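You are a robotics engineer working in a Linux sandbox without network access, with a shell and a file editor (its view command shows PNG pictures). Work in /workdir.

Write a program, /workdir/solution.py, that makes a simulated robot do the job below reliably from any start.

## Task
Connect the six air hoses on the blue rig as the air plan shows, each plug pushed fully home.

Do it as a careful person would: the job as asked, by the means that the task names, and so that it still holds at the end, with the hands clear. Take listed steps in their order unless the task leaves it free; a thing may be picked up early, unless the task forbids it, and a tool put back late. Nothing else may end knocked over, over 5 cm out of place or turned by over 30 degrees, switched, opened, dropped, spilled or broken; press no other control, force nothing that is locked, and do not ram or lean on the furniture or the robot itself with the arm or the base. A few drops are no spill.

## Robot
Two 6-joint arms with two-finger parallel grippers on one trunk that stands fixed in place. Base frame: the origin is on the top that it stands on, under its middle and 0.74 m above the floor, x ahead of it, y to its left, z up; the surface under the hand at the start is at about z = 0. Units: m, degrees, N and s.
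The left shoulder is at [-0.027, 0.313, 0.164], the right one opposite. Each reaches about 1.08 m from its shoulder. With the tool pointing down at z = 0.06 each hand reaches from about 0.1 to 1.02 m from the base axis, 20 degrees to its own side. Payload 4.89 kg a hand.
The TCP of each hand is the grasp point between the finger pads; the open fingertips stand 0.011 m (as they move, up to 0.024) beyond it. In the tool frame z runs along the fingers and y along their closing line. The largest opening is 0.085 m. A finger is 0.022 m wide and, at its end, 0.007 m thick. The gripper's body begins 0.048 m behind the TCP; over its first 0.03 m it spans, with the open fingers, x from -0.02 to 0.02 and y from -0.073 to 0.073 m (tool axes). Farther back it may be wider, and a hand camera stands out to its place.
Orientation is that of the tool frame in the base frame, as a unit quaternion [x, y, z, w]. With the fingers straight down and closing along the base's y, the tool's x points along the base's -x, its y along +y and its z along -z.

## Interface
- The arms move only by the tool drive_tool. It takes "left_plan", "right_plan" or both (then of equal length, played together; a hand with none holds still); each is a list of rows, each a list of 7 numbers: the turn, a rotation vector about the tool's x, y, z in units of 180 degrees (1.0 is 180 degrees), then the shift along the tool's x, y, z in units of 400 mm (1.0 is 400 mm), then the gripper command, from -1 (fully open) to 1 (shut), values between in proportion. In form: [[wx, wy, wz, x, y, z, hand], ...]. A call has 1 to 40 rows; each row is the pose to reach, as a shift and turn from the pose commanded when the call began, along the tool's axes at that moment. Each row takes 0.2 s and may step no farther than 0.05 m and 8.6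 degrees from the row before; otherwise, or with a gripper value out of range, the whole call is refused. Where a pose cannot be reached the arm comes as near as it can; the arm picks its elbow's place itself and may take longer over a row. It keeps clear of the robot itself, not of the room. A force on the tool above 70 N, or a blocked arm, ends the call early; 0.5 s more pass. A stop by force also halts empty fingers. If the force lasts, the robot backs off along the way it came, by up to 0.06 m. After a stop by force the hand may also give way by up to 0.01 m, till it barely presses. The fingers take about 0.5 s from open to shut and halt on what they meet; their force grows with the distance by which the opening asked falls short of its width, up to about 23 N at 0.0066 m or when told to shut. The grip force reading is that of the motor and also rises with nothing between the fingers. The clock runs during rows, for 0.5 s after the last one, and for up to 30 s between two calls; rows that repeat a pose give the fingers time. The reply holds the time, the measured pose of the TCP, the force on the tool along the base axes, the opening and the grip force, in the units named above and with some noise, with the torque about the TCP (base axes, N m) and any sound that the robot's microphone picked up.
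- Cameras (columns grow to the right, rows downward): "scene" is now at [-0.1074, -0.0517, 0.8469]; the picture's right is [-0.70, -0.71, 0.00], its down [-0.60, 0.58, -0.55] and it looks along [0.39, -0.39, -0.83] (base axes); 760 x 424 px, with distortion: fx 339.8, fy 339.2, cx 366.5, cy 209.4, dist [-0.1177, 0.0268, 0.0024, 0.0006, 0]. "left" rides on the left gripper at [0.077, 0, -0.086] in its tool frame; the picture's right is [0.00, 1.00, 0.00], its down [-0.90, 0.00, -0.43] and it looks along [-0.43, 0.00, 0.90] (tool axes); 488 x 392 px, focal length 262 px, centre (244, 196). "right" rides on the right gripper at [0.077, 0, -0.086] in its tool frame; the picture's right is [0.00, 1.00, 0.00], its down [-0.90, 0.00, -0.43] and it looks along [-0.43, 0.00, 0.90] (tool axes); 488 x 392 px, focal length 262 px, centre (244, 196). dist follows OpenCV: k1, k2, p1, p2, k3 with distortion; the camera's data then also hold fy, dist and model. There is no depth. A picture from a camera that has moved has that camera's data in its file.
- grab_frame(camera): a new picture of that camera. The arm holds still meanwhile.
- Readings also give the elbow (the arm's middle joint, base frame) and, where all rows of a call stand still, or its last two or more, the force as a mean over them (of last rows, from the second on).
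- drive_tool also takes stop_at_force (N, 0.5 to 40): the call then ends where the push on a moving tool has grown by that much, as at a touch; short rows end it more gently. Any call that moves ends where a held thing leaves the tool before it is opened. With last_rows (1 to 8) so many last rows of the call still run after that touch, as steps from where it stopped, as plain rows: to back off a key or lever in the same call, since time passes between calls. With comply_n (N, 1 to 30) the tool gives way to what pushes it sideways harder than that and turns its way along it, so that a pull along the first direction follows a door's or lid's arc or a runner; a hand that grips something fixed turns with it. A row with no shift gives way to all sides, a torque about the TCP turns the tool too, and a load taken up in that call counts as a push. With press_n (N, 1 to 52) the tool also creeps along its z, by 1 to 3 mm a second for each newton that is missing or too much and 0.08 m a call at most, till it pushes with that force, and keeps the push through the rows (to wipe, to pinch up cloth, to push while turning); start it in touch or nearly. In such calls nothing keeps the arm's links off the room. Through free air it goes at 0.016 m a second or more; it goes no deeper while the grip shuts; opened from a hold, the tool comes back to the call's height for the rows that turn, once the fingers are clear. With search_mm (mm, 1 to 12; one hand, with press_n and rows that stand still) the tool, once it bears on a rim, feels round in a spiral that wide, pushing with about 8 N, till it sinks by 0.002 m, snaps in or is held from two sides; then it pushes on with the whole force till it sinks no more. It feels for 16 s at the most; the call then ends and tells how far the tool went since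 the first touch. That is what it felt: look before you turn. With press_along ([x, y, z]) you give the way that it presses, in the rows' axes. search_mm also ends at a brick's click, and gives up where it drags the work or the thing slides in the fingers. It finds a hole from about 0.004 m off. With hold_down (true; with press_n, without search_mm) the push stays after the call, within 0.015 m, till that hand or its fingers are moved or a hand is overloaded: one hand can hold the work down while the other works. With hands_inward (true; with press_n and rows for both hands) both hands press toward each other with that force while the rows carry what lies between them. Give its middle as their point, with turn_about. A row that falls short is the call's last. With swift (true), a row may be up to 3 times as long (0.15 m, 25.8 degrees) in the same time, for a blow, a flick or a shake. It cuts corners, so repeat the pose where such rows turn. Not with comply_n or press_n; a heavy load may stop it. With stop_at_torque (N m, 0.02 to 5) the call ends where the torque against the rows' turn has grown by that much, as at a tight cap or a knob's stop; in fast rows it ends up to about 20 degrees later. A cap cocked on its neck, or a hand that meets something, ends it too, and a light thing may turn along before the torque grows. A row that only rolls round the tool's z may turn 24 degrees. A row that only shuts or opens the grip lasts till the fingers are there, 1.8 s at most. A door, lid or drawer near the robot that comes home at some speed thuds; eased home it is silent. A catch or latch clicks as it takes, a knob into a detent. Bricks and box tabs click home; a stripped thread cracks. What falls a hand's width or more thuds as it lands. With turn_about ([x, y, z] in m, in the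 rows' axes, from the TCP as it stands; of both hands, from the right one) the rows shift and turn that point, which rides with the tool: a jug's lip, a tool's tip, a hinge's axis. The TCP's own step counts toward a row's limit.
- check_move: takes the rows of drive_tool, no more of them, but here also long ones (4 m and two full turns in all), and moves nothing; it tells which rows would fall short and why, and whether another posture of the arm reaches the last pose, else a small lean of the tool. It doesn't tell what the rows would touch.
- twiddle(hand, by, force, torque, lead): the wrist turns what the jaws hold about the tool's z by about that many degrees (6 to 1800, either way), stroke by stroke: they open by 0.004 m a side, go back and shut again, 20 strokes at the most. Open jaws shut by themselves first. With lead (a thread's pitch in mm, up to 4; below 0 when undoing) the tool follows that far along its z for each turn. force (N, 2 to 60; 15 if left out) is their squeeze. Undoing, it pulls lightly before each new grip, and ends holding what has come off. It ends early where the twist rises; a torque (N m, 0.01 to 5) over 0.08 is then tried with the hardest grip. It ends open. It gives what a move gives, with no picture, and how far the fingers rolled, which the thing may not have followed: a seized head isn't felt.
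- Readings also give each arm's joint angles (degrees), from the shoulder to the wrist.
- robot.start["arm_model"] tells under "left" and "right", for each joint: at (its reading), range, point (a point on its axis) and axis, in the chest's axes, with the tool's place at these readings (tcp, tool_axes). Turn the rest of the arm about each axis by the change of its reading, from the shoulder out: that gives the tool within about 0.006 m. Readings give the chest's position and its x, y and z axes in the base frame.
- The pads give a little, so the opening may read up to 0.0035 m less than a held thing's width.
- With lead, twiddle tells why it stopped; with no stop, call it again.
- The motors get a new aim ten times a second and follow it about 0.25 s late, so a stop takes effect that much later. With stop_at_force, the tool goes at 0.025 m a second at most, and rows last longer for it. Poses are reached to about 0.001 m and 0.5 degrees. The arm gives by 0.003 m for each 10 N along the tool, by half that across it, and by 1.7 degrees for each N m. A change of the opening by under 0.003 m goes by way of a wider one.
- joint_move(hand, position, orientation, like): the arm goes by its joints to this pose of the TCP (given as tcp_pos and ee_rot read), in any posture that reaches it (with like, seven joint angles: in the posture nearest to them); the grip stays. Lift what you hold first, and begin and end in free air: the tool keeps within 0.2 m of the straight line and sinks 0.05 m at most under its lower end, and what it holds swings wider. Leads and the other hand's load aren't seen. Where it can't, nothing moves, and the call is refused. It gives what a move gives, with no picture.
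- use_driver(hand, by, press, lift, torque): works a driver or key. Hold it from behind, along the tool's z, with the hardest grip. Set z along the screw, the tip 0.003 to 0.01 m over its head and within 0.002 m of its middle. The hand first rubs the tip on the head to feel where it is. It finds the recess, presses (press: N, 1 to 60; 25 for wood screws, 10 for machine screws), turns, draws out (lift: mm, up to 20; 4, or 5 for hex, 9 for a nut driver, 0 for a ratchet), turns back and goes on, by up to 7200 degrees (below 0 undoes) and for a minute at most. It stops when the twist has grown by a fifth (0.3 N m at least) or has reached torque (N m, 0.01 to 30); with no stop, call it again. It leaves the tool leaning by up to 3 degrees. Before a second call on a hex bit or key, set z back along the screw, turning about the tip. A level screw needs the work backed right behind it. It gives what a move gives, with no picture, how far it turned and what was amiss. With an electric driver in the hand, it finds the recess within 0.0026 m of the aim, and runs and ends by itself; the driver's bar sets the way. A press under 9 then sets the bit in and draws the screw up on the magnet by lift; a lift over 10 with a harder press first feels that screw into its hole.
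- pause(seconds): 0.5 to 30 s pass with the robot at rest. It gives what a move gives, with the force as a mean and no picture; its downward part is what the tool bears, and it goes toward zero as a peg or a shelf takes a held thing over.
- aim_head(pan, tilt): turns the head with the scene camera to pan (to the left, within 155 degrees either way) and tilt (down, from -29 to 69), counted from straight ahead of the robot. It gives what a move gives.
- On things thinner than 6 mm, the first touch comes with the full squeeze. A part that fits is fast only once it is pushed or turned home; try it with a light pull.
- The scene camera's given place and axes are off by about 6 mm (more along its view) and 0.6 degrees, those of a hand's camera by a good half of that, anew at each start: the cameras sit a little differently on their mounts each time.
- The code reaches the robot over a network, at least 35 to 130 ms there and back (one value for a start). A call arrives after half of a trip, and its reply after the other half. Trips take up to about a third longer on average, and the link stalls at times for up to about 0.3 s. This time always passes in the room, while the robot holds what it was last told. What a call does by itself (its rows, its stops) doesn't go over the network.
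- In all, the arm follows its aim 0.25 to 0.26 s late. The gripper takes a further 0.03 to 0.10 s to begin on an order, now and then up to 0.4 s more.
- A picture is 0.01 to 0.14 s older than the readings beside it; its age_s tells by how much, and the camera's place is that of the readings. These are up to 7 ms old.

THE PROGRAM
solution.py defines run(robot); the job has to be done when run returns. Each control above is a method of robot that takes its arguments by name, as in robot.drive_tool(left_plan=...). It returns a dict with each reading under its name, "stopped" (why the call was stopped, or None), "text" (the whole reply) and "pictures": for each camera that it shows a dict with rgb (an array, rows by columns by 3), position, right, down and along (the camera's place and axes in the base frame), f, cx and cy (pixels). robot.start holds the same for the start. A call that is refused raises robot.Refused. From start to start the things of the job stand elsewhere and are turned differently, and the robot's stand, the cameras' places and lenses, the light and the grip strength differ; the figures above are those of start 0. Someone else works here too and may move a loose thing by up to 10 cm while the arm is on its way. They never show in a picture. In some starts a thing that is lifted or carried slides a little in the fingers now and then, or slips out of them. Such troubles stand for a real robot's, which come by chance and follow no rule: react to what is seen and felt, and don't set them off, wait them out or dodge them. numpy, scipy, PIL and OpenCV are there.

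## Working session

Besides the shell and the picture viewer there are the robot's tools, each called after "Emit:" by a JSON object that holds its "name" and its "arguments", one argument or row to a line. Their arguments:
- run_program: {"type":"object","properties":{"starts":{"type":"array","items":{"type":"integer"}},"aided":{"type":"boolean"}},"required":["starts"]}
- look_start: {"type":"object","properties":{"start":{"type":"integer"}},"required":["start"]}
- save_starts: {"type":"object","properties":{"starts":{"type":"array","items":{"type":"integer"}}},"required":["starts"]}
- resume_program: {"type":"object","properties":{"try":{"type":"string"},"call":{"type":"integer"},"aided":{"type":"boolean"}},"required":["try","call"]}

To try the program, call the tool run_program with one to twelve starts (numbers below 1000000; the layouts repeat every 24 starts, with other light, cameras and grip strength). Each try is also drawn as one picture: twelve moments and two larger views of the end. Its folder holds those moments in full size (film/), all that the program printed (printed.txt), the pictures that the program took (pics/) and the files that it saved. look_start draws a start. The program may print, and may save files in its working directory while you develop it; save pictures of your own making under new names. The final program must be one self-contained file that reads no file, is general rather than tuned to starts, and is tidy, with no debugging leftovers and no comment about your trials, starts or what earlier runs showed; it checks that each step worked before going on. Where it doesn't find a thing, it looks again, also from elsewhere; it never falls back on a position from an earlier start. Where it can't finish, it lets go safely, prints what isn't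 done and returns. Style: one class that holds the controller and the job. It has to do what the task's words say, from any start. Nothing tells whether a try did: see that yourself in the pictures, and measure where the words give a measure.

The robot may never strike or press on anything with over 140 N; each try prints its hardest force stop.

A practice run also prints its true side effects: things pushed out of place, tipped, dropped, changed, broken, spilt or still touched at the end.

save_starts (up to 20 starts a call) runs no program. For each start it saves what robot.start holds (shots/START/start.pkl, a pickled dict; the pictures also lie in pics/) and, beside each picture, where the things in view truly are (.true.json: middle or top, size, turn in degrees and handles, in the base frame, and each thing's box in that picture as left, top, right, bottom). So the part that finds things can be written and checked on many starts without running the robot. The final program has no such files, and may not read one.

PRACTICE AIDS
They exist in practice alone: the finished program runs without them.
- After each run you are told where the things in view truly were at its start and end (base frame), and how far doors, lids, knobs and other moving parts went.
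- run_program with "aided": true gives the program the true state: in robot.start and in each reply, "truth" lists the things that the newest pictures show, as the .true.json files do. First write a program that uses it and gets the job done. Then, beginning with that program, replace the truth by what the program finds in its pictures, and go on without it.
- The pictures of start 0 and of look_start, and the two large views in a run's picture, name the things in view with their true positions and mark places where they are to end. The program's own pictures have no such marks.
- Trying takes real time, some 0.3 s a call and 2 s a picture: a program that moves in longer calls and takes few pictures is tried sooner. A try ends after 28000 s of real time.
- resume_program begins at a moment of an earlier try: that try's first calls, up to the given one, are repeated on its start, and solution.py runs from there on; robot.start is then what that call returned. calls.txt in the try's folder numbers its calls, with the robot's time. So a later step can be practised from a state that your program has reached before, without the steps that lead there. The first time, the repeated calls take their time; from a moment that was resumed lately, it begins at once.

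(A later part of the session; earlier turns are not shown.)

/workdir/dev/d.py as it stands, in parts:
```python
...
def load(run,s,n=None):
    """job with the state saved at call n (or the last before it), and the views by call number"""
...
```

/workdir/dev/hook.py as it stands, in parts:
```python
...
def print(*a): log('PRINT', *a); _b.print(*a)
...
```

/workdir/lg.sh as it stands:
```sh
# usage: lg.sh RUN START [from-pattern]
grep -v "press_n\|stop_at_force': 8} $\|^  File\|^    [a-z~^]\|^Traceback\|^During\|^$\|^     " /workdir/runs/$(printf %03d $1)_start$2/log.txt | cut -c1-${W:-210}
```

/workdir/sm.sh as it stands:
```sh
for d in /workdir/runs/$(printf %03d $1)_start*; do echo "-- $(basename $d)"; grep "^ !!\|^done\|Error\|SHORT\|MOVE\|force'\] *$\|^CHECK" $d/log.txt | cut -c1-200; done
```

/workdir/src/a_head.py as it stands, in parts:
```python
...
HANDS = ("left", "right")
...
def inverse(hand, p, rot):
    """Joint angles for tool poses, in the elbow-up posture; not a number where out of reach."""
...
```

```bash
cd /workdir; sh sm.sh 39; grep -h "PECK\|PRESS\|NOSNAP\|    pic" runs/039_start*/log.txt | cut -c1-330
```

```text
-- 039_start1
 !!  the orange hose was missed
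 !!  the offered orange plug was not seen
SHORT ["left hand out of reach, approached as far as the arm can: row 16 (row 16: the arm would meet the robot's body; short by 0.025 m and 8.0 degrees)"]
 !!  the orange hose is no longer there
 !!  the offered orange plug was not seen
CHECK [] views [226, 228, 230, 232] ['orange 0.015/0.012']
 !!  the yellow plug did not go in
CHECK [] views [327, 329, 331, 333] ['orange 0.014/0.017', 'yellow 0.014/0.002']
 !!  the red plug did not go in
 !!  the hose was held up on the way
CHECK [] views [446, 448, 450, 452] ['orange 0.011/0.037', 'yellow 0.014/0.002', 'red 0.002/0.058']
CHECK [] views [510, 512, 514, 516] ['orange 0.012/0.037', 'yellow 0.013/0.002', 'red 0.004/0.058', 'green 0.012/0.021']
CHECK [] views [576, 578, 580, 582] ['orange 0.014/0.037', 'yellow 0.012/0.002', 'red 0.002/0.058', 'green 0.016/0.021', 'blue 0.016/0.002']
 !!  the black hose slipped from the right hand
 !!  the black plug did not go in
done 2568 s {'BLOW': 'orange', '5': 'orange', 'GATE SHUT': 'yellow', '4': 'yellow', '6': 'red', 'GATE OPEN': 'red', '3': 'green', 'KNOCK': 'green', 'LIFT DOWN': 'blue', '1': 'blue'}
-- 039_start2
 !!  the hose was held up on the way
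CHECK [] views [125, 127, 129, 131] ['orange 0.010/0.051']
CHECK [] views [190, 192, 194, 196] ['orange 0.014/0.051', 'yellow 0.013/0.002']
 !!  the red hose slipped from the left hand
SHORT ['left hand out of reach, approached as far as the arm can: row 6 (row 6: the arm would meet the other arm; short by 0.007 m and 0.0 degrees)']
 !!  the red hose was missed
 !!  the hose was held up on the way
 !!  the red hose was missed
CHECK [] views [345, 347, 349, 351] ['orange 0.013/0.070', 'yellow 0.015/0.002', 'red 0.017/0.002']
 !!  the green hose slipped from the left hand
 !!  the green plug did not go in
 !!  the green hose is no longer there
CHECK [] views [502, 504, 506, 508] ['orange 0.014/0.070', 'yellow 0.017/0.002', 'red 0.018/0.002', 'green 0.011/0.066']
CHECK [] views [570, 572, 574, 576] ['orange 0.023/0.070', 'yellow 0.017/0.002', 'red 0.019/0.002', 'green 0.012/0.066', 'blue 0.018/0.002']
 !!  the black plug did not go in
done 2234 s {'BLOW': 'orange', '5': 'orange', 'GATE SHUT': 'yellow', '4': 'yellow', '6': 'red', 'GATE OPEN': 'red', 'KNOCK': 'green', '3': 'green', '1': 'blue', 'LIFT DOWN': 'blue'}
-- 039_start4
CHECK [] views [101, 103, 105, 107] ['orange 0.002/0.015']
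CHECK [] views [162, 164, 166, 168] ['orange 0.002/0.015', 'yellow 0.012/0.023']
 !!  the red hose was missed
 !!  the red hose slipped from the left hand
 !!  the red hose was not found
 !!  the red hose was not found
CHECK [] views [351, 353, 355, 357] ['orange 0.002/0.015', 'yellow 0.014/0.023', 'red 0.014/0.003']
CHECK [] views [415, 417, 419, 421] ['orange 0.002/0.015', 'yellow 0.029/0.023', 'red 0.011/0.003', 'green 0.009/0.004']
 !!  the blue hose slipped from the right hand
 !!  the blue hose slipped from the right hand
 !!  no way to take the blue hose
 !!  no way to take the blue hose
 !!  no way to take the blue hose
done 1733 s {'BLOW': 'orange', '5': 'orange', 'GATE SHUT': 'yellow', '4': 'yellow', '6': 'red', 'GATE OPEN': 'red', '3': 'green', 'KNOCK': 'green'}
-- 039_start9
CHECK [] views [100, 102, 104, 106] ['orange 0.013/0.008']
SHORT ["left hand out of reach, approached as far as the arm can: row 14 (row 14: the arm can't take that pose from this posture; short by 0.02 m and 5.0 degrees)"]
SHORT ["left hand out of reach, approached as far as the arm can: row 5 (row 5: the arm would meet the robot's body; short by 0.02 m and 7.0 degrees)"]
SHORT ["left hand out of reach, approached as far as the arm can: row 2 (row 2: the arm would meet the robot's body; short by 0.01 m and 3.0 degrees)"]
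SHORT ["left hand out of reach, approached as far as the arm can: row 1 (row 1: the arm would meet the robot's body; short by 0.01 m and 3.0 degrees)"]
SHORT ["left hand out of reach, approached as far as the arm can: row 1 (row 1: the arm would meet the robot's body; short by 0.009 m and 3.0 degrees)"]
 !!  no free way for the left arm
SHORT ['left hand out of reach, approached as far as the arm can: row 14 (row 14: the arm would meet the other arm; short by 0.009 m and 3.0 degrees)']
SHORT ['left hand out of reach, approached as far as the arm can: row 1 (row 1: the arm would meet the other arm; short by 0.025 m and 7.0 degrees)']
SHORT ['left hand out of reach, approached as far as the arm can: row 1 (row 1: the arm would meet the other arm; short by 0.038 m and 5.0 degrees)']
SHORT ['left hand out of reach, approached as far as the arm can: row 1 (row 1: the arm would meet the other arm; short by 0.039 m and 6.0 degrees)']
SHORT ['right hand out of reach, approached as far as the arm can: row 1 (row 1: the arm would meet the other arm; short by 0.018 m and 4.0 degrees)']
 !!  the hose was held up on the way
SHORT ['left hand out of reach, approached as far as the arm can: row 1 (row 1: the arm would meet the other arm; short by 0.038 m and 4.0 degrees)']
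SHORT ['left hand out of reach, approached as far as the arm can: row 1 (row 1: the arm would meet the other arm; short by 0.021 m and 8.0 degrees)']
SHORT ['left hand out of reach, approached as far as the arm can: row 1 (row 1: the arm would meet the other arm; short by 0.029 m and 7.0 degrees)']
SHORT ['left hand out of reach, approached as far as the arm can: row 1 (row 1: the arm would meet the other arm; short by 0.034 m and 8.0 degrees)']
SHORT ['right hand out of reach, approached as far as the arm can: row 1 (row 1: the arm would meet the other arm; short by 0.008 m and 5.0 degrees)']
 !!  the hose was held up on the way
SHORT ['left hand out of reach, approached as far as the arm can: row 9 (row 9: the arm would meet the other arm; short by 0.027 m and 6.0 degrees)']
SHORT ['left hand out of reach, approached as far as the arm can: row 1 (row 1: the arm would meet the other arm; short by 0.022 m and 7.0 degrees)']
SHORT ['left hand out of reach, approached as far as the arm can: row 2 (row 2: joint 3 at its end (1 is at the shoulder); short by 0.011 m and 3.0 degrees)']
SHORT ['left hand out of reach, approached as far as the arm can: row 1 (row 1: joint 3 at its end (1 is at the shoulder); short by 0.01 m and 2.0 degrees)']
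 !!  the yellow hose slipped from the right hand
SHORT ['left hand out of reach, approached as far as the arm can: row 13 (row 13: joint 2 at its end (1 is at the shoulder); short by 0.036 m and 5.0 degrees)']
SHORT ['left hand out of reach, approached as far as the arm can: row 5 (row 5: joint 2 at its end (1 is at the shoulder); short by 0.038 m and 0.0 degrees)']
SHORT ['left hand out of reach, approached as far as the arm can: row 4 (row 4: joint 2 at its end (1 is at the shoulder); short by 0.004 m and 0.0 degrees)']
SHORT ['left hand out of reach, approached as far as the arm can: row 4 (row 4: joint 2 at its end (1 is at the shoulder); short by 0.004 m and 0.0 degrees)']
SHORT ["left hand out of reach, approached as far as the arm can: row 19 (row 19: the arm would meet the robot's body; short by 0.007 m and 4.0 degrees)"]
SHORT ["left hand out of reach, approached as far as the arm can: row 4 (row 4: the arm would meet the robot's body; short by 0.006 m and 4.0 degrees)"]
SHORT ["left hand out of reach, approached as far as the arm can: row 1 (row 1: the arm would meet the robot's body; short by 0.023 m and 7.0 degrees)"]
SHORT ["left hand out of reach, approached as far as the arm can: row 1 (row 1: the arm would meet the robot's body; short by 0.023 m and 7.0 degrees)"]
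SHORT ["left hand out of reach, approached as far as the arm can: row 2 (row 2: the arm would meet the robot's body; short by 0.001 m and 6.0 degrees)"]
SHORT ["left hand out of reach, approached as far as the arm can: row 1 (row 1: the arm would meet the robot's body; short by 0.013 m and 6.0 degrees)"]
SHORT ["left hand out of reach, approached as far as the arm can: row 9 (row 9: the arm would meet the robot's body; short by 0.003 m and 10.0 degrees)"]
SHORT ["left hand out of reach, approached as far as the arm can: row 1 (row 1: the arm would meet the robot's body; short by 0.023 m and 6.0 degrees)"]
SHORT ["left hand out of reach, approached as far as the arm can: row 1 (row 1: the arm would meet the robot's body; short by 0.029 m and 1.0 degrees)"]
SHORT ["left hand out of reach, approached as far as the arm can: row 1 (row 1: the arm would meet the robot's body; short by 0.005 m and 4.0 degrees)"]
SHORT ['left hand out of reach, approached as far as the arm can: row 9 (row 9: joint 2 at its end (1 is at the shoulder); short by 0.01 m and 5.0 degrees)']
SHORT ['left hand out of reach, approached as far as the arm can: row 1 (row 1: joint 2 at its end (1 is at the shoulder); short by 0.026 m and 4.0 degrees)']
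SHORT ['left hand out of reach, approached as far as the arm can: row 1 (row 1: joint 2 at its end (1 is at the shoulder); short by 0.009 m and 3.0 degrees)']
SHORT ['left hand out of reach, approached as far as the arm can: row 6 (row 6: joint 2 at its end (1 is at the shoulder); short by 0.038 m and 0.0 degrees)']
SHORT ['left hand out of reach, approached as far as the arm can: row 5 (row 5: joint 2 at its end (1 is at the shoulder); short by 0.002 m and 4.0 degrees)']
SHORT ['left hand out of reach, approached as far as the arm can: row 11 (row 11: joint 2 at its end (1 is at the shoulder); short by 0.004 m and 8.0 degrees)']
SHORT ['left hand out of reach, approached as far as the arm can: row 8 (row 8: joint 2 at its end (1 is at the shoulder); short by 0.003 m and 3.0 degrees)']
SHORT ['left hand out of reach, approached as far as the arm can: row 4 (row 4: joint 2 at its end (1 is at the shoulder); short by 0.011 m and 8.0 degrees)']
SHORT ["left hand out of reach, approached as far as the arm can: row 7 (row 7: the arm would meet the robot's body; short by 0.032 m and 5.0 degrees)"]
SHORT ["left hand out of reach, approached as far as the arm can: row 4 (row 4: the arm would meet the robot's body; short by 0.036 m and 3.0 degrees)"]
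SHORT ["left hand out of reach, approached as far as the arm can: row 1 (row 1: the arm would meet the robot's body; short by 0.034 m and 6.0 degrees)"]
SHORT ["left hand out of reach, approached as far as the arm can: row 1 (row 1: the arm would meet the robot's body; short by 0.012 m and 8.0 degrees)"]
SHORT ['left hand out of reach, approached as far as the arm can: row 3 (row 3: joint 2 at its end (1 is at the shoulder); short by 0.023 m and 5.0 degrees)']
SHORT ['left hand out of reach, approached as far as the arm can: row 4 (row 4: joint 2 at its end (1 is at the shoulder); short by 0.005 m and 0.0 degrees)']
SHORT ['left hand out of reach, approached as far as the arm can: row 5 (row 5: joint 2 at its end (1 is at the shoulder); short by 0.04 m and 0.0 degrees)']
SHORT ['left hand out of reach, approached as far as the arm can: row 4 (row 4: joint 2 at its end (1 is at the shoulder); short by 0.004 m and 0.0 degrees)']
SHORT ['left hand out of reach, approached as far as the arm can: row 9 (row 9: joint 6 at its end (1 is at the shoulder); short by 0.011 m and 9.0 degrees)']
SHORT ['left hand out of reach, approached as far as the arm can: row 1 (row 1: joint 6 at its end (1 is at the shoulder); short by 0.011 m and 7.0 degrees)']
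SHORT ['left hand out of reach, approached as far as the arm can: row 1 (row 1: joint 6 at its end (1 is at the shoulder); short by 0.014 m and 4.0 degrees)']
SHORT ['left hand out of reach, approached as far as the arm can: row 3 (row 3: joint 6 at its end (1 is at the shoulder); short by 0.009 m and 8.0 degrees)']
SHORT ["left hand out of reach, approached as far as the arm can: row 5 (row 5: the arm would meet the robot's body; short by 0.007 m and 4.0 degrees)"]
SHORT ["left hand out of reach, approached as far as the arm can: row 1 (row 1: the arm would meet the robot's body; short by 0.036 m and 4.0 degrees)"]
SHORT ["left hand out of reach, approached as far as the arm can: row 1 (row 1: the arm would meet the robot's body; short by 0.04 m and 7.0 degrees)"]
SHORT ["left hand out of reach, approached as far as the arm can: row 1 (row 1: the arm would meet the robot's body; short by 0.027 m and 3.0 degrees)"]
SHORT ['left hand out of reach, approached as far as the arm can: row 9 (row 9: joint 2 at its end (1 is at the shoulder); short by 0.026 m and 3.0 degrees)']
SHORT ['left hand out of reach, approached as far as the arm can: row 1 (row 1: joint 2 at its end (1 is at the shoulder); short by 0.028 m and 6.0 degrees)']
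SHORT ['left hand out of reach, approached as far as the arm can: row 1 (row 1: joint 2 at its end (1 is at the shoulder); short by 0.029 m and 6.0 degrees)']
SHORT ['left hand out of reach, approached as far as the arm can: row 1 (row 1: joint 2 at its end (1 is at the shoulder); short by 0.03 m and 6.0 degrees)']
SHORT ["left hand out of reach, approached as far as the arm can: row 19 (row 19: the arm would meet the robot's body; short by 0.004 m and 7.0 degrees)"]
SHORT ["left hand out of reach, approached as far as the arm can: row 2 (row 2: the arm would meet the robot's body; short by 0.004 m and 3.0 degrees)"]
SHORT ["left hand out of reach, approached as far as the arm can: row 1 (row 1: the arm would meet the robot's body; short by 0.031 m and 1.0 degrees)"]
SHORT ["left hand out of reach, approached as far as the arm can: row 1 (row 1: the arm would meet the robot's body; short by 0.024 m and 4.0 degrees)"]
SHORT ["left hand out of reach, approached as far as the arm can: row 12 (row 12: the arm would meet the robot's body; short by 0.002 m and 5.0 degrees)"]
SHORT ["left hand out of reach, approached as far as the arm can: row 1 (row 1: the arm would meet the robot's body; short by 0.038 m and 7.0 degrees)"]
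SHORT ["left hand out of reach, approached as far as the arm can: row 1 (row 1: the arm would meet the robot's body; short by 0.023 m and 8.0 degrees)"]
SHORT ["left hand out of reach, approached as far as the arm can: row 1 (row 1: the arm would meet the robot's body; short by 0.041 m and 8.0 degrees)"]
SHORT ['right hand out of reach, approached as far as the arm can: row 21 (row 21: the arm would meet the other arm; short by 0.009 m and 1.0 degrees)']
SHORT ['right hand out of reach, approached as far as the arm can: row 2 (row 2: the arm would meet the other arm; short by 0.029 m and 6.0 degrees)']
SHORT ['right hand out of reach, approached as far as the arm can: row 1 (row 1: the arm would meet the other arm; short by 0.024 m and 7.0 degrees)']
SHORT ['right hand out of reach, approached as far as the arm can: row 1 (row 1: the arm would meet the other arm; short by 0.031 m and 8.0 degrees)']
SHORT ['right hand out of reach, approached as far as the arm can: row 7 (row 7: the arm would meet the other arm; short by 0.004 m and 7.0 degrees)']
SHORT ['right hand out of reach, approached as far as the arm can: row 1 (row 1: the arm would meet the other arm; short by 0.035 m and 2.0 degrees)']
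< truncated lines 132-222 >
... by 0.019 m and 8.0 degrees)']
SHORT ['left hand out of reach, approached as far as the arm can: row 5 (row 5: joint 2 at its end (1 is at the shoulder); short by 0.008 m and 2.0 degrees)']
SHORT ['left hand out of reach, approached as far as the arm can: row 4 (row 4: joint 2 at its end (1 is at the shoulder); short by 0.009 m and 1.0 degrees)']
SHORT ['left hand out of reach, approached as far as the arm can: row 4 (row 4: joint 2 at its end (1 is at the shoulder); short by 0.004 m and 0.0 degrees)']
SHORT ["left hand out of reach, approached as far as the arm can: row 11 (row 11: the arm would meet the robot's body; short by 0.02 m and 9.0 degrees)"]
SHORT ["left hand out of reach, approached as far as the arm can: row 1 (row 1: the arm would meet the robot's body; short by 0.037 m and 4.0 degrees)"]
SHORT ["left hand out of reach, approached as far as the arm can: row 1 (row 1: the arm would meet the robot's body; short by 0.035 m and 8.0 degrees)"]
SHORT ["left hand out of reach, approached as far as the arm can: row 1 (row 1: the arm would meet the robot's body; short by 0.013 m and 8.0 degrees)"]
SHORT ['left hand out of reach, approached as far as the arm can: row 1 (row 1: joint 2 at its end (1 is at the shoulder); short by 0.008 m and 1.0 degrees)']
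SHORT ['left hand out of reach, approached as far as the arm can: row 5 (row 5: joint 2 at its end (1 is at the shoulder); short by 0.004 m and 0.0 degrees)']
SHORT ['left hand out of reach, approached as far as the arm can: row 5 (row 5: joint 2 at its end (1 is at the shoulder); short by 0.017 m and 1.0 degrees)']
SHORT ['left hand out of reach, approached as far as the arm can: row 4 (row 4: joint 2 at its end (1 is at the shoulder); short by 0.021 m and 1.0 degrees)']
 !!  no place to look from
SHORT ['left hand out of reach, approached as far as the arm can: row 1 (row 1: joint 2 at its end (1 is at the shoulder); short by 0.034 m and 4.0 degrees)']
SHORT ['left hand out of reach, approached as far as the arm can: row 1 (row 1: joint 2 at its end (1 is at the shoulder); short by 0.036 m and 7.0 degrees)']
SHORT ['left hand out of reach, approached as far as the arm can: row 1 (row 1: joint 2 at its end (1 is at the shoulder); short by 0.014 m and 7.0 degrees)']
SHORT ['left hand out of reach, approached as far as the arm can: row 1 (row 1: joint 2 at its end (1 is at the shoulder); short by 0.012 m and 6.0 degrees)']
SHORT ['left hand out of reach, approached as far as the arm can: row 2 (row 2: joint 2 at its end (1 is at the shoulder); short by 0.016 m and 7.0 degrees)']
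SHORT ['left hand out of reach, approached as far as the arm can: row 6 (row 6: joint 2 at its end (1 is at the shoulder); short by 0.01 m and 4.0 degrees)']
SHORT ['left hand out of reach, approached as far as the arm can: row 5 (row 5: joint 6 at its end (1 is at the shoulder); short by 0.011 m and 4.0 degrees)']
SHORT ['left hand out of reach, approached as far as the arm can: row 1 (row 1: joint 6 at its end (1 is at the shoulder); short by 0.011 m and 7.0 degrees)']
SHORT ['left hand out of reach, approached as far as the arm can: row 9 (row 9: joint 2 at its end (1 is at the shoulder); short by 0.003 m and 1.0 degrees)']
SHORT ["left hand out of reach, approached as far as the arm can: row 7 (row 7: the arm would meet the robot's body; short by 0.024 m and 8.0 degrees)"]
SHORT ["left hand out of reach, approached as far as the arm can: row 1 (row 1: the arm would meet the robot's body; short by 0.033 m and 7.0 degrees)"]
SHORT ['left hand out of reach, approached as far as the arm can: row 2 (row 2: joint 2 at its end (1 is at the shoulder); short by 0.016 m and 6.0 degrees)']
SHORT ['left hand out of reach, approached as far as the arm can: row 5 (row 5: joint 2 at its end (1 is at the shoulder); short by 0.003 m and 1.0 degrees)']
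SHORT ['left hand out of reach, approached as far as the arm can: row 5 (row 5: joint 2 at its end (1 is at the shoulder); short by 0.03 m and 6.0 degrees)']
SHORT ['left hand out of reach, approached as far as the arm can: row 5 (row 5: joint 2 at its end (1 is at the shoulder); short by 0.024 m and 3.0 degrees)']
SHORT ['left hand out of reach, approached as far as the arm can: row 8 (row 8: joint 6 at its end (1 is at the shoulder); short by 0.013 m and 6.0 degrees)']
SHORT ['left hand out of reach, approached as far as the arm can: row 1 (row 1: joint 6 at its end (1 is at the shoulder); short by 0.015 m and 7.0 degrees)']
SHORT ['left hand out of reach, approached as far as the arm can: row 1 (row 1: joint 6 at its end (1 is at the shoulder); short by 0.017 m and 6.0 degrees)']
SHORT ['left hand out of reach, approached as far as the arm can: row 1 (row 1: joint 6 at its end (1 is at the shoulder); short by 0.011 m and 7.0 degrees)']
SHORT ["left hand out of reach, approached as far as the arm can: row 11 (row 11: the arm would meet the robot's body; short by 0.012 m and 9.0 degrees)"]
SHORT ["left hand out of reach, approached as far as the arm can: row 1 (row 1: the arm would meet the robot's body; short by 0.038 m and 4.0 degrees)"]
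SHORT ["left hand out of reach, approached as far as the arm can: row 3 (row 3: the arm would meet the robot's body; short by 0.009 m and 6.0 degrees)"]
SHORT ["left hand out of reach, approached as far as the arm can: row 1 (row 1: the arm would meet the robot's body; short by 0.026 m and 8.0 degrees)"]
 !!  no place to look from
done 870 s {'5': 'orange', 'BLOW': 'orange'}
PECK BLOW r sleeve lean30 f-1 c2.81 UNREADY from46 True [[-0.5, -0.3, 2.1], [-2.2, -0.1, 0.1], [0.3, 0.5, 7.6]] alpha -26/1.0
PRESS h 16.8 F0 [1.5, -0.5, 4.1] -> went 21.1 F [2.9, -0.4, 18.5] True False
PECK 5 r sleeve lean40 f+1 c0.83 UNREADY from185 True [[-0.3, 0.4, 1.3], [-2.5, 0.9, 0.2], [0.9, -1.1, 7.7]] alpha 6/1.0
PRESS h 17.2 F0 [0.5, 0.3, 2.3] -> went 19.9 F [-5.3, -0.6, 21.9] True False
PECK GATE SHUT r sleeve lean30 f-1 c0.13 UNREADY from350 False [[-1.3, 0.1, 0.9], [1.8, -0.0, -0.4], [-3.4, -0.1, 1.2], [-2.7, -0.7, 2.3], [-2.3, -2.0, 0.6], [-2.7, 0.6, 2.1], [-3.2, 1.9, 0.7], [-5.2, -0.5, 0.2], [-1.1, 0.4, 0.5], [4.7, -0.5, -0.3], [-8.5, 0.3, -0.0], [-1.0, 2.6, -0.3], [0.6, -2.1, -0.2], [-4.7, -1.3, 1.6]] alph
NOSNAP GATE SHUT r sleeve lean30 f-1 c0.13 UNREADY from350 model shoulder [-0.0013  0.0047  0.0284] F [-0.8, -0.3, 0.3] T [-0.04, 0.0, -0.01] stopped in row 10 (right hand): the force on the tool changed by as much as was asked; the commanded pose now lies on the row's line, as far along as the tool got
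    pic 274 true [[-0.001, 0.003, 0.029, 28.0, 5], [0.105, 0.13, 0.203, -53.0, 80]]
PECK GATE SHUT r sleeve lean30 f-1 c1.00 UNREADY from327 True [[-1.1, 0.1, 8.0]] alpha 26/1.0
PRESS h 16.4 F0 [-0.3, 0.3, 3.5] -> went 16.7 F [0.6, -0.4, -0.2] True True
PECK 4 r sleeve lean55 f+1 c0.35 UNREADY from233 True [[-0.4, -0.2, 1.5], [-2.1, 0.6, 0.6], [1.8, -0.6, 8.0]] alpha 5/1.0
PRESS h 17.7 F0 [-0.5, 2.0, 4.1] -> went 19.2 F [-4.5, 1.4, 23.0] True False
PECK 6 r sleeve lean48 f+1 c0.38 UNREADY from20 True [[-1.0, 0.2, 8.0]] alpha 17/1.0
PRESS h 16.6 F0 [0.6, 0.1, 2.6] -> went 18.1 F [-2.7, 2.0, 20.9] True False
PECK GATE OPEN r sleeve lean40 f-1 c0.80 UNREADY from246 False [[0.0, 0.2, -0.2], [-3.1, 0.3, -1.7], [2.2, 0.8, -0.4], [1.3, -1.0, 1.0], [0.0, -1.9, -1.5], [3.3, -1.4, -0.4], [-7.1, -0.9, -1.2], [4.0, 0.4, -0.8], [1.3, 2.4, -1.1], [4.9, -0.9, -1.0], [-1.1, 1.7, -0.9], [-5.8, 1.7, -1.1], [1.6, -1.5, 0.0], [-3.4, -1.8, -1.2]] alph
NOSNAP GATE OPEN r sleeve lean40 f-1 c0.80 UNREADY from246 model shoulder [-0.0036 -0.0012  0.0311] F [3.8, -2.4, 1.2] T [0.09, -0.01, -0.2] stopped in row 9 (right hand): the force on the tool changed by as much as was asked; the commanded pose now lies on the row's line, as far along as the tool got
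    pic 396 true []
PECK GATE OPEN r sleeve lean48 f+1 c1.87 UNREADY from288 True [[-2.1, 0.3, -0.1], [1.0, -0.6, 7.8]] alpha 9/1.0
PRESS h 17.2 F0 [-0.7, 0.3, 2.9] -> went 19.1 F [-4.7, -0.1, 22.9] True False
PECK 3 l sleeve lean55 f+1 c0.18 UNREADY from10 True [[-1.2, -0.2, 7.6]] alpha 20/1.0
PRESS h 17.2 F0 [-0.8, -0.5, 3.1] -> went 16.3 F [-3.1, 3.4, 18.7] True False
PECK KNOCK l sleeve lean40 f-1 c1.09 UNREADY from130 True [[-1.1, 0.7, 8.2]] alpha 42/1.0
PRESS h 17.1 F0 [2.0, 0.8, 1.3] -> went 15.5 F [-0.6, 2.0, 20.0] True False
PECK LIFT DOWN r sleeve lean25 f+1 c0.65 UNREADY from356 True [[-1.0, -0.4, 7.9]] alpha -10/1.0
PRESS h 16.5 F0 [-2.2, -0.8, 2.2] -> went 20.2 F [-4.5, 0.1, 17.8] True False
PECK 1 r sleeve lean55 f+1 c0.65 UNREADY from264 True [[-0.1, 0.6, 1.4], [-2.4, 0.1, 0.5], [-0.2, -1.0, 1.7], [1.5, -0.7, 7.6]] alpha 23/1.0
PRESS h 16.9 F0 [0.7, 2.3, 3.0] -> went 18.2 F [-3.3, 0.5, 23.3] True False
PECK 2 l sleeve lean40 f+1 c0.75 UNREADY from75 False [[-1.4, -0.5, -0.0], [1.1, -0.5, -1.4], [-3.1, 0.4, -0.4], [-1.4, 0.8, -0.0], [-5.5, 0.3, -0.8], [3.9, -0.2, -1.8], [-2.0, -1.2, -0.3], [-4.4, -1.6, -0.5], [-0.3, 2.5, -1.9], [-2.2, 0.6, 0.4], [-3.9, 2.9, -0.8], [-7.7, -0.7, -0.5], [6.0, 0.4, -2.6], [0.7, -2.3, -0.7]] alpha -
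NOSNAP 2 l sleeve lean40 f+1 c0.75 UNREADY from75 model shoulder [-0.0023  0.0008  0.0307] F [-0.1, -0.5, 3.4] T [0.06, 0.07, 0.01] stopped in row 11 (left hand): the force on the tool changed by as much as was asked; the commanded pose now lies on the row's line, as far along as the tool got
    pic 686 true [[-0.003, 0.002, 0.033, 170.0, 1], [0.091, -0.016, 0.195, -167.0, 69]]
PECK BLOW r sleeve lean48 f+1 c0.36 UNREADY from195 True [[-0.6, -0.5, 6.2]] alpha -19/0.7
PRESS h 15.6 F0 [0.7, 0.4, 2.1] -> went 17.0 F [-0.1, 2.4, 22.2] True False
PECK 5 r sleeve lean40 f-1 c1.87 UNREADY from258 True [[-0.1, -0.5, 3.3], [-0.8, -0.3, 1.5], [-0.3, 0.7, 0.9], [1.0, -2.1, 0.4], [1.6, 0.1, 0.1], [-3.8, -0.7, -0.5], [-0.7, -0.8, 8.6]] alpha -81/1.0
PRESS h 16.5 F0 [0.4, 0.0, 3.0] -> went 16.6 F [1.1, 0.5, -0.2] True True
PECK GATE SHUT r sleeve lean40 f-1 c0.12 UNREADY from345 True [[-1.7, -0.1, 3.7], [0.6, 1.7, 0.8], [-1.8, -0.6, 7.8]] alpha 15/1.0
PRESS h 17.6 F0 [-0.7, 0.3, 3.8] -> went 20.5 F [-3.2, 1.5, 21.6] True False
PECK 4 r sleeve lean62 f+1 c0.40 UNREADY from262 True [[-0.2, 0.8, 1.7], [-1.3, -0.5, 7.5]] alpha 3/1.0
PRESS h 18.2 F0 [-1.0, -2.4, 4.2] -> went 19.1 F [-3.9, 3.4, 23.2] True False
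PECK 6 r sleeve lean40 f+1 c1.09 UNREADY from252 True [[-0.8, 0.7, 1.4], [-2.3, -0.1, 1.0], [-1.2, -0.5, 2.0], [0.6, -0.3, 0.4], [-5.1, -1.5, -0.6], [-1.1, -1.4, 1.1], [4.0, 0.5, -0.5], [-3.2, 1.7, -0.2], [-1.3, 0.3, 8.5]] alpha 20/1.0
PRESS h 16.1 F0 [-0.1, -0.2, 3.9] -> went 16.3 F [-0.9, 3.2, 23.2] True False
PECK GATE OPEN r sleeve lean62 f+1 c1.39 UNREADY from256 True [[-0.3, 0.2, 6.3]] alpha 27/1.0
PRESS h 16.1 F0 [0.3, 1.4, 3.0] -> went 17.5 F [-0.5, 1.3, 1.8] True True
PECK KNOCK r sleeve lean55 f+1 c0.76 UNREADY from244 False [[-1.4, 0.1, -0.4], [2.4, -0.5, -0.6], [-5.0, 1.2, 0.5], [-3.8, -1.1, 1.9], [-4.9, -1.5, 0.6], [-4.1, -0.3, 2.9], [-4.1, 1.3, 0.7], [-4.9, -0.3, 1.7], [-6.3, 0.0, 0.5], [-2.9, -0.3, 1.7], [-2.0, -1.6, 0.3], [6.1, -0.2, -0.4], [1.2, 3.1, -0.5], [-4.4, -1.6, 1.0]] alpha -9
NOSNAP KNOCK r sleeve lean55 f+1 c0.76 UNREADY from244 model shoulder [-0.0046  0.0001  0.0289] F [0.1, 0.7, 2.6] T [0.02, -0.03, -0.03] stopped in row 11 (right hand): the force on the tool changed by as much as was asked; the commanded pose now lies on the row's line, as far along as the tool got
    pic 430 true [[-0.003, 0.001, 0.028, 26.0, 6], [-0.076, 0.16, 0.166, 176.0, 72]]
PECK KNOCK r sleeve lean25 f+1 c2.08 UNREADY from301 True [[-0.8, 0.0, 5.7]] alpha 31/1.0
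PRESS h 17.9 F0 [-3.5, 3.2, 5.0] -> went 18.3 F [-2.2, 0.4, 1.9] True True
PECK 3 r sleeve lean30 f-1 c2.08 UNREADY from293 True [[-1.0, 1.2, 1.8], [-1.4, 0.3, 3.3], [-1.1, 0.0, 3.3], [-1.6, -0.5, 7.8]] alpha 10/1.0
PRESS h 17.2 F0 [1.1, -1.3, 3.4] -> went 17.7 F [-0.6, -0.2, 0.5] True True
PECK 1 r sleeve lean55 f+1 c0.86 UNREADY from339 True [[-0.6, 0.1, 2.2], [0.3, 0.5, 1.1], [-1.5, -0.0, 5.0]] alpha 0/1.0
PRESS h 15.8 F0 [-0.1, 1.4, 3.1] -> went 16.5 F [-0.2, 0.9, 16.8] True False
PECK LIFT DOWN r sleeve lean62 f+1 c1.13 UNREADY from277 True [[-0.8, 0.6, 8.4]] alpha -3/1.0
PRESS h 16.3 F0 [0.6, 0.3, 2.4] -> went 17.8 F [1.9, 2.2, 21.2] True False
PECK 2 r sleeve lean55 f+1 c1.48 UNREADY from23 True [[-1.0, 1.3, 5.9]] alpha 24/1.0
PRESS h 17.4 F0 [-0.1, 1.7, 8.3] -> went 4.6 F [-2.0, 3.3, 12.4] False True
NOSNAP 2 r sleeve lean55 f+1 c1.48 UNREADY from23 model shoulder [-0.0006 -0.0003  0.0127] F [-2.0, 3.3, 12.4] T [-0.28, 0.14, -0.13] stopped in row 9 (right hand): the force on the tool changed by as much as was asked; the commanded pose now lies on the row's line, as far along as the tool got
    pic 603 true [[0.062, 0.107, 0.084, 114.0, 35], [-0.0, 0.001, 0.015, 14.0, 2]]
PRESS h 12.8 F0 [0.3, 1.4, 2.2] -> went 2.8 F [-2.2, 0.5, 10.2] False True
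NOSNAP 2 r sleeve lean55 f+1 c1.48 UNREADY from23 model shoulder [-0.0013 -0.0004  0.0074] F [-2.2, 0.5, 10.2] T [-0.16, 0.11, -0.1] stopped in row 8 (right hand): the force on the tool changed by as much as was asked; the commanded pose now lies on the row's line, as far along as the tool got
    pic 608 true [[0.062, 0.107, 0.083, 114.0, 35], [-0.0, -0.0, 0.015, -64.0, 2]]
PECK BLOW l sleeve lean40 f-1 c0.27 UNREADY from32 True [[-1.2, -0.7, -0.8], [2.0, -0.3, 0.5], [1.5, 0.9, -0.3], [4.4, 0.2, 8.4]] alpha -14/1.0
PRESS h 17.5 F0 [1.0, 2.2, 3.7] -> went 18.3 F [1.0, 1.2, 21.8] True False
PECK 5 l sleeve lean55 f+1 c0.76 UNREADY from159 True [[-0.3, -0.5, 7.6]] alpha 4/1.0
PRESS h 17.5 F0 [-0.3, 0.5, 2.3] -> went 17.1 F [-1.4, 3.2, 22.6] True False
PECK GATE SHUT r sleeve lean40 f+1 c0.63 UNREADY from250 True [[-0.8, 0.0, 7.1]] alpha -34/1.0
PRESS h 17.0 F0 [-0.4, -0.6, 3.0] -> went 19.8 F [-3.0, -1.6, 20.0] True False
PECK 4 r sleeve lean62 f+1 c1.89 UNREADY from317 True [[-0.9, -0.1, 8.5]] alpha 27/1.0
PRESS h 17.2 F0 [-0.6, -0.4, 4.7] -> went 19.5 F [-2.3, 0.8, 14.9] True False
PECK 6 r sleeve lean55 f+1 c0.86 UNREADY from47 True [[-0.9, -0.3, 0.1], [-4.1, 0.3, 7.8]] alpha -55/1.0
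PRESS h 17.1 F0 [-0.8, 0.5, 3.9] -> went 20.4 F [-4.1, -0.9, 14.3] True False
PECK GATE OPEN r sleeve lean40 f-1 c2.31 UNREADY from301 True [[-0.3, -0.5, 7.0]] alpha -22/1.0
PRESS h 16.3 F0 [-0.9, -0.5, 3.0] -> went 19.0 F [-1.9, 1.6, 14.7] True False
PECK 3 l sleeve lean40 f+1 c0.19 UNREADY from27 True [[-0.8, 0.6, 7.7]] alpha 19/1.0
PRESS h 16.5 F0 [0.1, -0.2, 2.6] -> went 19.8 F [-0.7, 3.7, 14.4] True False
PECK KNOCK l sleeve lean55 f+1 c1.05 UNREADY from4 True [[-0.4, 0.1, 8.6]] alpha 27/1.0
PRESS h 19.2 F0 [-0.4, -1.8, 3.8] -> went 23.9 F [-0.5, -1.3, 14.9] True False
PECK 5 r sleeve lean40 f+1 c0.14 UNREADY from6 True [[-0.7, -0.1, 5.9]] alpha 12/1.0
PRESS h 15.9 F0 [-1.9, 0.0, 2.6] -> went 16.6 F [-0.9, 0.4, 0.6] True True
PECK BLOW r sleeve lean40 f+1 c0.59 UNREADY from288 True [[0.0, 0.5, 7.7]] alpha -2/1.0
PRESS h 17.9 F0 [1.0, -1.3, 4.8] -> went 20.5 F [0.5, -0.4, 0.1] True True
```

```bash
cd /workdir; sed -i 's/grep "^ !!\\|^done\\|Error\\|SHORT\\|MOVE/grep "^ !!\\|^done\\|Error\\|MOVE/; s/\\|^CHECK"/\\|^CHECK \\[.[A-Z0-9]"/' sm.sh; cat sm.sh; W=220 sh lg.sh 39 9 | awk '/^== yellow/{f=1} f' | head -42
```

```text
for d in /workdir/runs/$(printf %03d $1)_start*; do echo "-- $(basename $d)"; grep "^ !!\|^done\|Error\|MOVE\|force'\] *$\|^CHECK \[.[A-Z0-9]" $d/log.txt | cut -c1-200; done
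== yellow #106 t 351
  choose_pick #106 yellow r sleeve lean40 f-1 c0.34 from31 fitter right (8 s)
  find_plugs #112 yellow: [ 0.2156 -0.4984  0.007 ] [-0.86 -0.51 -0.  ] 0.99 | [ 0.1919 -0.4592  0.007 ] [-0.86 -0.51 -0.  ] 0.98 (1 s)
  sight_lying #112 under [] truth [[0.191, -0.459, 0.007, -59.0, 90], [0.215, -0.498, 0.007, -59.0, 90]] (11 s)
  choose_pick #112 yellow r sleeve lean40 f-1 c0.32 from31 fitter right (0 s)
  take #117 r sleeve lean40 f-1 c0.32 from31 gap 0.014 (0 s)
== yellow #117 t 392
  carry #120 c1.26 (0 of 16)  r [0.23  0.25  0.609] [-0.84  0.54 -0.01] twist 0 (0 s)
   #123 left rows 28 t 468 F [0.5, -0.8, -0.6] gap 0.0262  ['left hand out of reach, approached as far as the arm can']
SHORT ["left hand out of reach, approached as far as the arm can: row 14 (row 14: the arm can't take that pose from this posture; short by 0.02 m and 5.0 degrees)"]
   left [-21. -46.  80.  46.  75. -81.] [0.548 0.524 0.059 0.025 0.397 0.292 0.236 0.11  0.105 0.163 0.592]
  find_plugs #125 yellow: [0.2824 0.1934 0.3822] [-0.39  0.17 -0.91] 0.99 (1 s)
  sight_plug #125 [122, 125] truth [[0.23, 0.25, 0.609, -122.0, 91], [0.283, 0.194, 0.383, -37.0, 25]] (3 s)
  offer inward z -0.89 error [-0.007 -0.    -0.011] angle 2 2
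   #126 left rows 6 t 474 F [-0.5, 1.1, 0.1] gap 0.0262  ['left hand out of reach, approached as far as the arm can']
SHORT ["left hand out of reach, approached as far as the arm can: row 5 (row 5: the arm would meet the robot's body; short by 0.02 m and 7.0 degrees)"]
   left [ 60. -37. 115.  92. 131.  53.] [0.406 0.362 0.081 0.052 0.38  0.398 0.329 0.05  0.066 0.031 0.442]
   #127 left rows 4 t 475 F [-0.4, 0.8, 0.0] gap 0.0262  ['left hand out of reach, approached as far as the arm can']
SHORT ["left hand out of reach, approached as far as the arm can: row 2 (row 2: the arm would meet the robot's body; short by 0.01 m and 3.0 degrees)"]
   left [ 68. -35. 112.  87. 134.  63.] [ 0.422  0.376  0.057  0.049  0.4    0.371  0.345  0.054  0.058 -0.001  0.445]
   #128 left rows 3 t 476 F [1.4, 0.4, -0.6] gap 0.0262  ['left hand out of reach, approached as far as the arm can']
SHORT ["left hand out of reach, approached as far as the arm can: row 1 (row 1: the arm would meet the robot's body; short by 0.01 m and 3.0 degrees)"]
   left [ 67. -35. 112.  88. 134.  63.] [ 0.422  0.375  0.057  0.05   0.4    0.372  0.345  0.054  0.058 -0.001  0.445]
   #129 left rows 3 t 477 F [0.0, 0.2, -0.9] gap 0.0262  ['left hand out of reach, approached as far as the arm can']
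SHORT ["left hand out of reach, approached as far as the arm can: row 1 (row 1: the arm would meet the robot's body; short by 0.009 m and 3.0 degrees)"]
   left [ 67. -35. 112.  88. 134.  63.] [ 0.422  0.375  0.057  0.05   0.4    0.372  0.345  0.054  0.058 -0.001  0.445]
 ! take failed: no free way for the left arm
 !!  no free way for the left arm
PRINT no free way for the left arm; trying again
== yellow #129 t 477
   #130 left rows 19 t 481 F [-0.3, -0.3, 0.5] gap 0.0262  ['left hand out of reach, approached as far as the arm can']
SHORT ['left hand out of reach, approached as far as the arm can: row 14 (row 14: the arm would meet the other arm; short by 0.009 m and 3.0 degrees)']
   left [  5. -25.  73.  72. 110.  21.] [0.613 0.602 0.144 0.032 0.244 0.414 0.297 0.122 0.088 0.034 0.682]
   #131 left rows 6 t 482 F [0.6, 0.0, 0.1] gap 0.0262  ['left hand out of reach, approached as far as the arm can']
SHORT ['left hand out of reach, approached as far as the arm can: row 1 (row 1: the arm would meet the other arm; short by 0.025 m and 7.0 degrees)']
   left [  5. -25.  73.  72. 109.  20.] [0.613 0.602 0.144 0.033 0.244 0.413 0.297 0.122 0.089 0.032 0.681]
   #132 left rows 6 t 483 F [-0.2, -0.1, 0.1] gap 0.0262  ['left hand out of reach, approached as far as the arm can']
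SHORT ['left hand out of reach, approached as far as the arm can: row 1 (row 1: the arm would meet the other arm; short by 0.038 m and 5.0 degrees)']
   left [  5. -25.  73.  72. 109.  20.] [0.613 0.602 0.144 0.033 0.244 0.413 0.297 0.122 0.089 0.032 0.681]
   #133 left rows 6 t 484 F [0.2, -0.1, -0.1] gap 0.0262  ['left hand out of reach, approached as far as the arm can']
SHORT ['left hand out of reach, approached as far as the arm can: row 1 (row 1: the arm would meet the other arm; short by 0.039 m and 6.0 degrees)']
   left [  5. -25.  73.  72. 109.  20.] [0.613 0.602 0.144 0.033 0.244 0.413 0.297 0.122 0.089 0.032 0.681]
```

```bash
cd /workdir; cat dev/d.py | head -60; cat > tmp/t8.py <<'E'
import sys,glob,pickle,re
sys.path.insert(0,'dev')
exec(''.join(open('src/'+f).read() for f in ['a_head.py','b_motion.py','c_plugs.py','d_plan.py','e_job.py']))
np.set_printoptions(precision=1,suppress=True,linewidth=200)
bad={}
n=0
for f in sorted(glob.glob('runs/03[3-9]_start*/state*.pkl')):
    st=pickle.load(open(f,'rb'))['state']
    for h in HANDS:
        r=np.array(st[h+'_joint angles'])[[0,1,3,4,5,6]]
        q=np.degrees(inverse(h,np.array(st[h+'_tcp_pos']),Rotation.from_quat(st[h+'_ee_rot']).as_matrix()))
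        if n<6: print(h,r,q); n+=1
        r2=r*([-1,1,1,1,1,1] if h=='left' else 1)
        if np.abs(r2-q)[:4].max()>5: bad.setdefault(f.split('/')[1],[]).append((f[-8:-4],h,r,q))
for k,v in bad.items(): print(k,len(v),v[0])
E
python3 tmp/t8.py
```

```text
import os; os.environ["OPENBLAS_NUM_THREADS"]="1"
import pickle,sys,time,os,glob
os.chdir('/workdir/tmp'); exec(''.join(open(f).read() for f in sorted(glob.glob('/workdir/src/*.py')))); os.chdir('/workdir')
np.set_printoptions(precision=4, suppress=True, linewidth=200)
class R: pass
def job(s):
    r=R(); r.start=pickle.load(open(f'shots/{s%24}/start.pkl','rb')); return HoseJob(r)
def fixv(j,v):
    v.clear=v.clear.astype(np.float32)/255; h,w=v.clear.shape; v.maps={}
    v.to_robot=cv2.resize(v.to_robot.astype(np.float32)/127,(w,h),interpolation=cv2.INTER_NEAREST) if hasattr(v,'to_robot') else v.clear*2
    px=np.stack(np.meshgrid(np.arange(1.5,w,4),np.arange(1.5,h,4)),-1)
    v.range=cv2.resize(j.sight_range(v.pos,rays(v,px)).astype(np.float32),(w,h))
def data(s):
    f=sorted(glob.glob(f'runs/01[4-6]_start{s}/data.pkl'))[-1]; d=pickle.load(open(f,'rb')); j=job(s)
    j.rig,j.rig_fit,j.mount=d['rig'],d['fit'],d['mount']
    for v in d['views']: fixv(j,v)
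    j.choose_parking()
    for h in HANDS: j.balance(h,[v for v in d['views'] if v.camera==h]); j.aim[h]=forward(h,j.parking[h])
    return j,d['views']
STARTS=[0,2,6,7,8,12,13,14,21]
_D={}
def load(run,s,n=None):
    """job with the state saved at call n (or the last before it), and the views by call number"""
    f=f'runs/{run:03d}_start{s}'
    if f not in _D: _D[f]=pickle.load(open(f+'/data.pkl','rb'))
    d=_D[f]; j=job(s)
    st=sorted(glob.glob(f+'/state*.pkl')); st=[x for x in st if n is None or int(x[-8:-4])<=n][-1]
    vars(j).update(pickle.load(open(st,'rb')))
    V={}
    for v in d['views']:
        if v.clear.dtype==np.uint8:
            j.place(v,j.mount[v.camera]); fixv(j,v)
        V[v.n]=v
    j.overview=[V[i] for i in (sum(j.overview.values(),[]) if isinstance(j.overview,dict) else j.overview) if i in V]
    return j,V
def truth(v,name): return [t for t in v.truth or [] if t['name']==name]
def crop(v,p,r=50,z=3,marks=()):
    c=project(v,p); M=np.array([[z,0,z*(r-c[0])],[0,z,z*(r-c[1])]]); im=cv2.warpAffine(v.rgb,M,(2*r*z,2*r*z),flags=cv2.INTER_CUBIC)[...,::-1].copy()
    cl=cv2.warpAffine(v.clear,M,(2*r*z,2*r*z)); im[(cl>0.3)&(cl<0.7)]=(0,255,255)
    for m in marks:
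        q=(project(v,m)@M[:,:2].T+M[:,2]).reshape(-1,2)
        for a in q: cv2.circle(im,tuple(np.round(a).astype(int).tolist()),2,(255,0,255),-1)
    cv2.putText(im,str(v.n),(5,15),0,0.5,(0,255,255),1); return im
def sheet(ims,cols,out='tmp/m.png'):
    ims=list(ims)
    while len(ims)%cols: ims.append(ims[0]*0)
    cv2.imwrite(out,np.vstack([np.hstack(ims[i:i+cols]) for i in range(0,len(ims),cols)]))
left [ -0.6 -10.7  61.   50.3  89.9  -0.5] [ -0.6 -10.8  61.   50.3  89.9  -0.6]
right [-49.8  -0.9  96.8  76.8  82.4 108.2] [-49.8  -1.   96.9  76.8  82.4 108.3]
left [ -0.6 -10.7  61.   50.3  89.9  -0.5] [ -0.6 -10.8  61.   50.3  89.9  -0.6]
right [-62.   27.5 105.3 102.7 109.9 -30.3] [-62.   27.5 105.3 102.7 109.9 -30.3]
left [ 44.9  46.6 108.9 236.   84.5 -31.1] [ 45.   46.6 108.9 236.   84.6 -31. ]
right [-32.2  -9.3 111.9  -7.6  45.9 -70.1] [-32.2  -9.2 111.8  -7.6  46.  -70.1]
034_start0 18 ('0064', 'left', array([ 44.9,  46.6, 108.9, 236. ,  84.5, -31.1]), array([ 45. ,  46.6, 108.9, 236. ,  84.6, -31. ]))
034_start12 19 ('0043', 'left', array([-20.5,  -9.9,  59.3,  49.4,  90. ,  -0.5]), array([-20.5,  -9.9,  59.4,  49.4,  90. ,  -0.5]))
034_start13 6 ('0045', 'left', array([-20.2, -10.2,  60.4,  50.4,  90. ,  -0.2]), array([-20.3, -10.3,  60.4,  50.4,  90. ,  -0.2]))
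034_start14 20 ('0065', 'left', array([ 48.1,  23. , 126.7, 244.6,  47.6,  17.1]), array([ 48.1,  23. , 126.8, 244.6,  47.7,  17.1]))
034_start2 14 ('0065', 'left', array([ 40.2,  22.6, 119. , 199. ,  51. , -14.5]), array([ 40.2,  22.6, 119. , 198.9,  51. , -14.5]))
034_start21 19 ('0060', 'left', array([ 60. ,  18.9, 126. , 217.6,  71.4,  26.1]), array([ 60. ,  19. , 126. , 217.5,  71.4,  26.1]))
034_start6 9 ('0061', 'left', array([ 48.9,  27. , 133.3, 248.4,  47.3,  30.2]), array([ 49. ,  27. , 133.3, 248.4,  47.4,  30.1]))
034_start8 26 ('0039', 'left', array([-30.1, -10. ,  60.1,  50.1,  90.1,  -0.2]), array([-30.1, -10. ,  60.1,  50.1,  90.1,  -0.2]))
035_start12 38 ('0043', 'left', array([-20.9, -10.1,  59.3,  49.3,  90. ,  -0.8]), array([-20.8, -10. ,  59.3,  49.3,  90. ,  -0.7]))
035_start13 36 ('0044', 'left', array([-20. , -10. ,  59.4,  49.5,  90.1,   0.2]), array([-20. , -10.1,  59.5,  49.6,  90.1,   0.2]))
035_start14 18 ('0061', 'left', array([ 39.7,  28. , 130.9, 236.9,  58.5, -24.5]), array([ 39.7,  28.1, 130.9, 236.9,  58.5, -24.5]))
035_start17 26 ('0061', 'left', array([ 49.2,  28.7, 106. , 236.7,  48.3, -31.9]), array([ 49.1,  28.8, 105.9, 236.7,  48.2, -31.9]))
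035_start2 31 ('0079', 'left', array([ 37. ,   8.8, 116.1, 190.7,  43.6,  -1.1]), array([ 37. ,   8.8, 116.2, 190.8,  43.5,  -1.1]))
035_start21 36 ('0060', 'left', array([ 40.1,  -2.8, 139.2, 197.8,  59.3,  11.5]), array([ 40.1,  -2.8, 139.2, 197.8,  59.3,  11.5]))
035_start3 27 ('0059', 'left', array([  14.8,   15. ,  106.8,   86.9,   33.9, -147.1]), array([  14.8,   15. ,  106.8,   86.9,   33.8, -147.2]))
035_start4 20 ('0043', 'left', array([-20.8,  -9.9,  60.3,  50.2,  89.8,  -1. ]), array([-20.8, -10. ,  60.4,  50.3,  89.8,  -1. ]))
035_start6 33 ('0060', 'left', array([ 46.1,  25.8, 144.7, 241.7, 107.2,  24. ]), array([ 46.1,  25.8, 144.7, 241.7, 107.2,  24. ]))
035_start7 23 ('0075', 'left', array([ 47.4,  22.3, 123.2, 232.1,  77.2,   5.3]), array([ 47.5,  22.3, 123.2, 232.1,  77.4,   5.3]))
035_start8 24 ('0039', 'left', array([-30.2, -10.2,  60.3,  50.2,  89.9,  -0.4]), array([-30.2, -10.2,  60.3,  50.1,  89.9,  -0.4]))
035_start9 38 ('0043', 'left', array([-20.2, -10.1,  60.8,  50.6,  90. ,   0.1]), array([-20.2, -10.1,  60.8,  50.5,  89.9,  -0. ]))
036_start17 1 ('0065', 'left', array([ 36.3,  31.7, 127.8, 228.5,  43.6,   0.6]), array([ 36.3,  31.7, 127.8, 228.5,  43.5,   0.6]))
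036_start6 1 ('0059', 'left', array([ 29. ,  37.8,  86.4,  16.6,  33.9, -22.2]), array([ 29. ,  37.8,  86.4,  16.6,  33.8, -22.2]))
037_start0 5 ('0110', 'left', array([ 44.7,  -8.4,  89.2, 111.5,  97.6, -56.5]), array([ 44.7,  -8.4,  89.1, 111.5,  97.5, -56.5]))
037_start12 5 ('0043', 'left', array([-21. ,  -9.9,  59.4,  49.4,  89.7,  -0.9]), array([-21.1, -10. ,  59.4,  49.4,  89.7,  -1. ]))
037_start8 10 ('0039', 'left', array([-30.1, -10.2,  60.1,  50.1,  90.2,  -0.2]), array([-30.1, -10.1,  60.1,  50.1,  90.2,  -0.2]))
038_start12 2 ('0043', 'left', array([-21. ,  -9.8,  59.4,  49.3,  89.6,  -1. ]), array([-21.1,  -9.8,  59.4,  49.4,  89.6,  -1. ]))
038_start3 1 ('0049', 'left', array([ 58. ,  30.4, 111. , 155.1, 111.1,  55.1]), array([ 58. ,  30.4, 111. , 155.1, 111. ,  55.1]))
038_start8 2 ('0039', 'left', array([-30. ,  -9.9,  60. ,  50.1,  90.1,   0.1]), array([-30. , -10. ,  60.1,  50.1,  90.1,   0. ]))
039_start1 31 ('0077', 'left', array([  9.8,  29.8,  37.5,  -8.2,  62.7, -91.2]), array([  9.8,  29.8,  37.5,  -8.1,  62.7, -91.1]))
039_start2 35 ('0063', 'left', array([ 55.6,  36.6, 110. , 219. ,  73.4,  -0.3]), array([ 55.6,  36.7, 110. , 219.1,  73.3,  -0.3]))
039_start4 40 ('0043', 'left', array([-20.2,  -9.9,  60.6,  50.6,  89.8,  -0.4]), array([-20.2,  -9.9,  60.6,  50.6,  89.8,  -0.3]))
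039_start9 16 ('0043', 'left', array([-19.7,  -9.9,  60.4,  50.7,  90. ,   0.3]), array([-19.7,  -9.9,  60.5,  50.7,  90. ,   0.3]))
```

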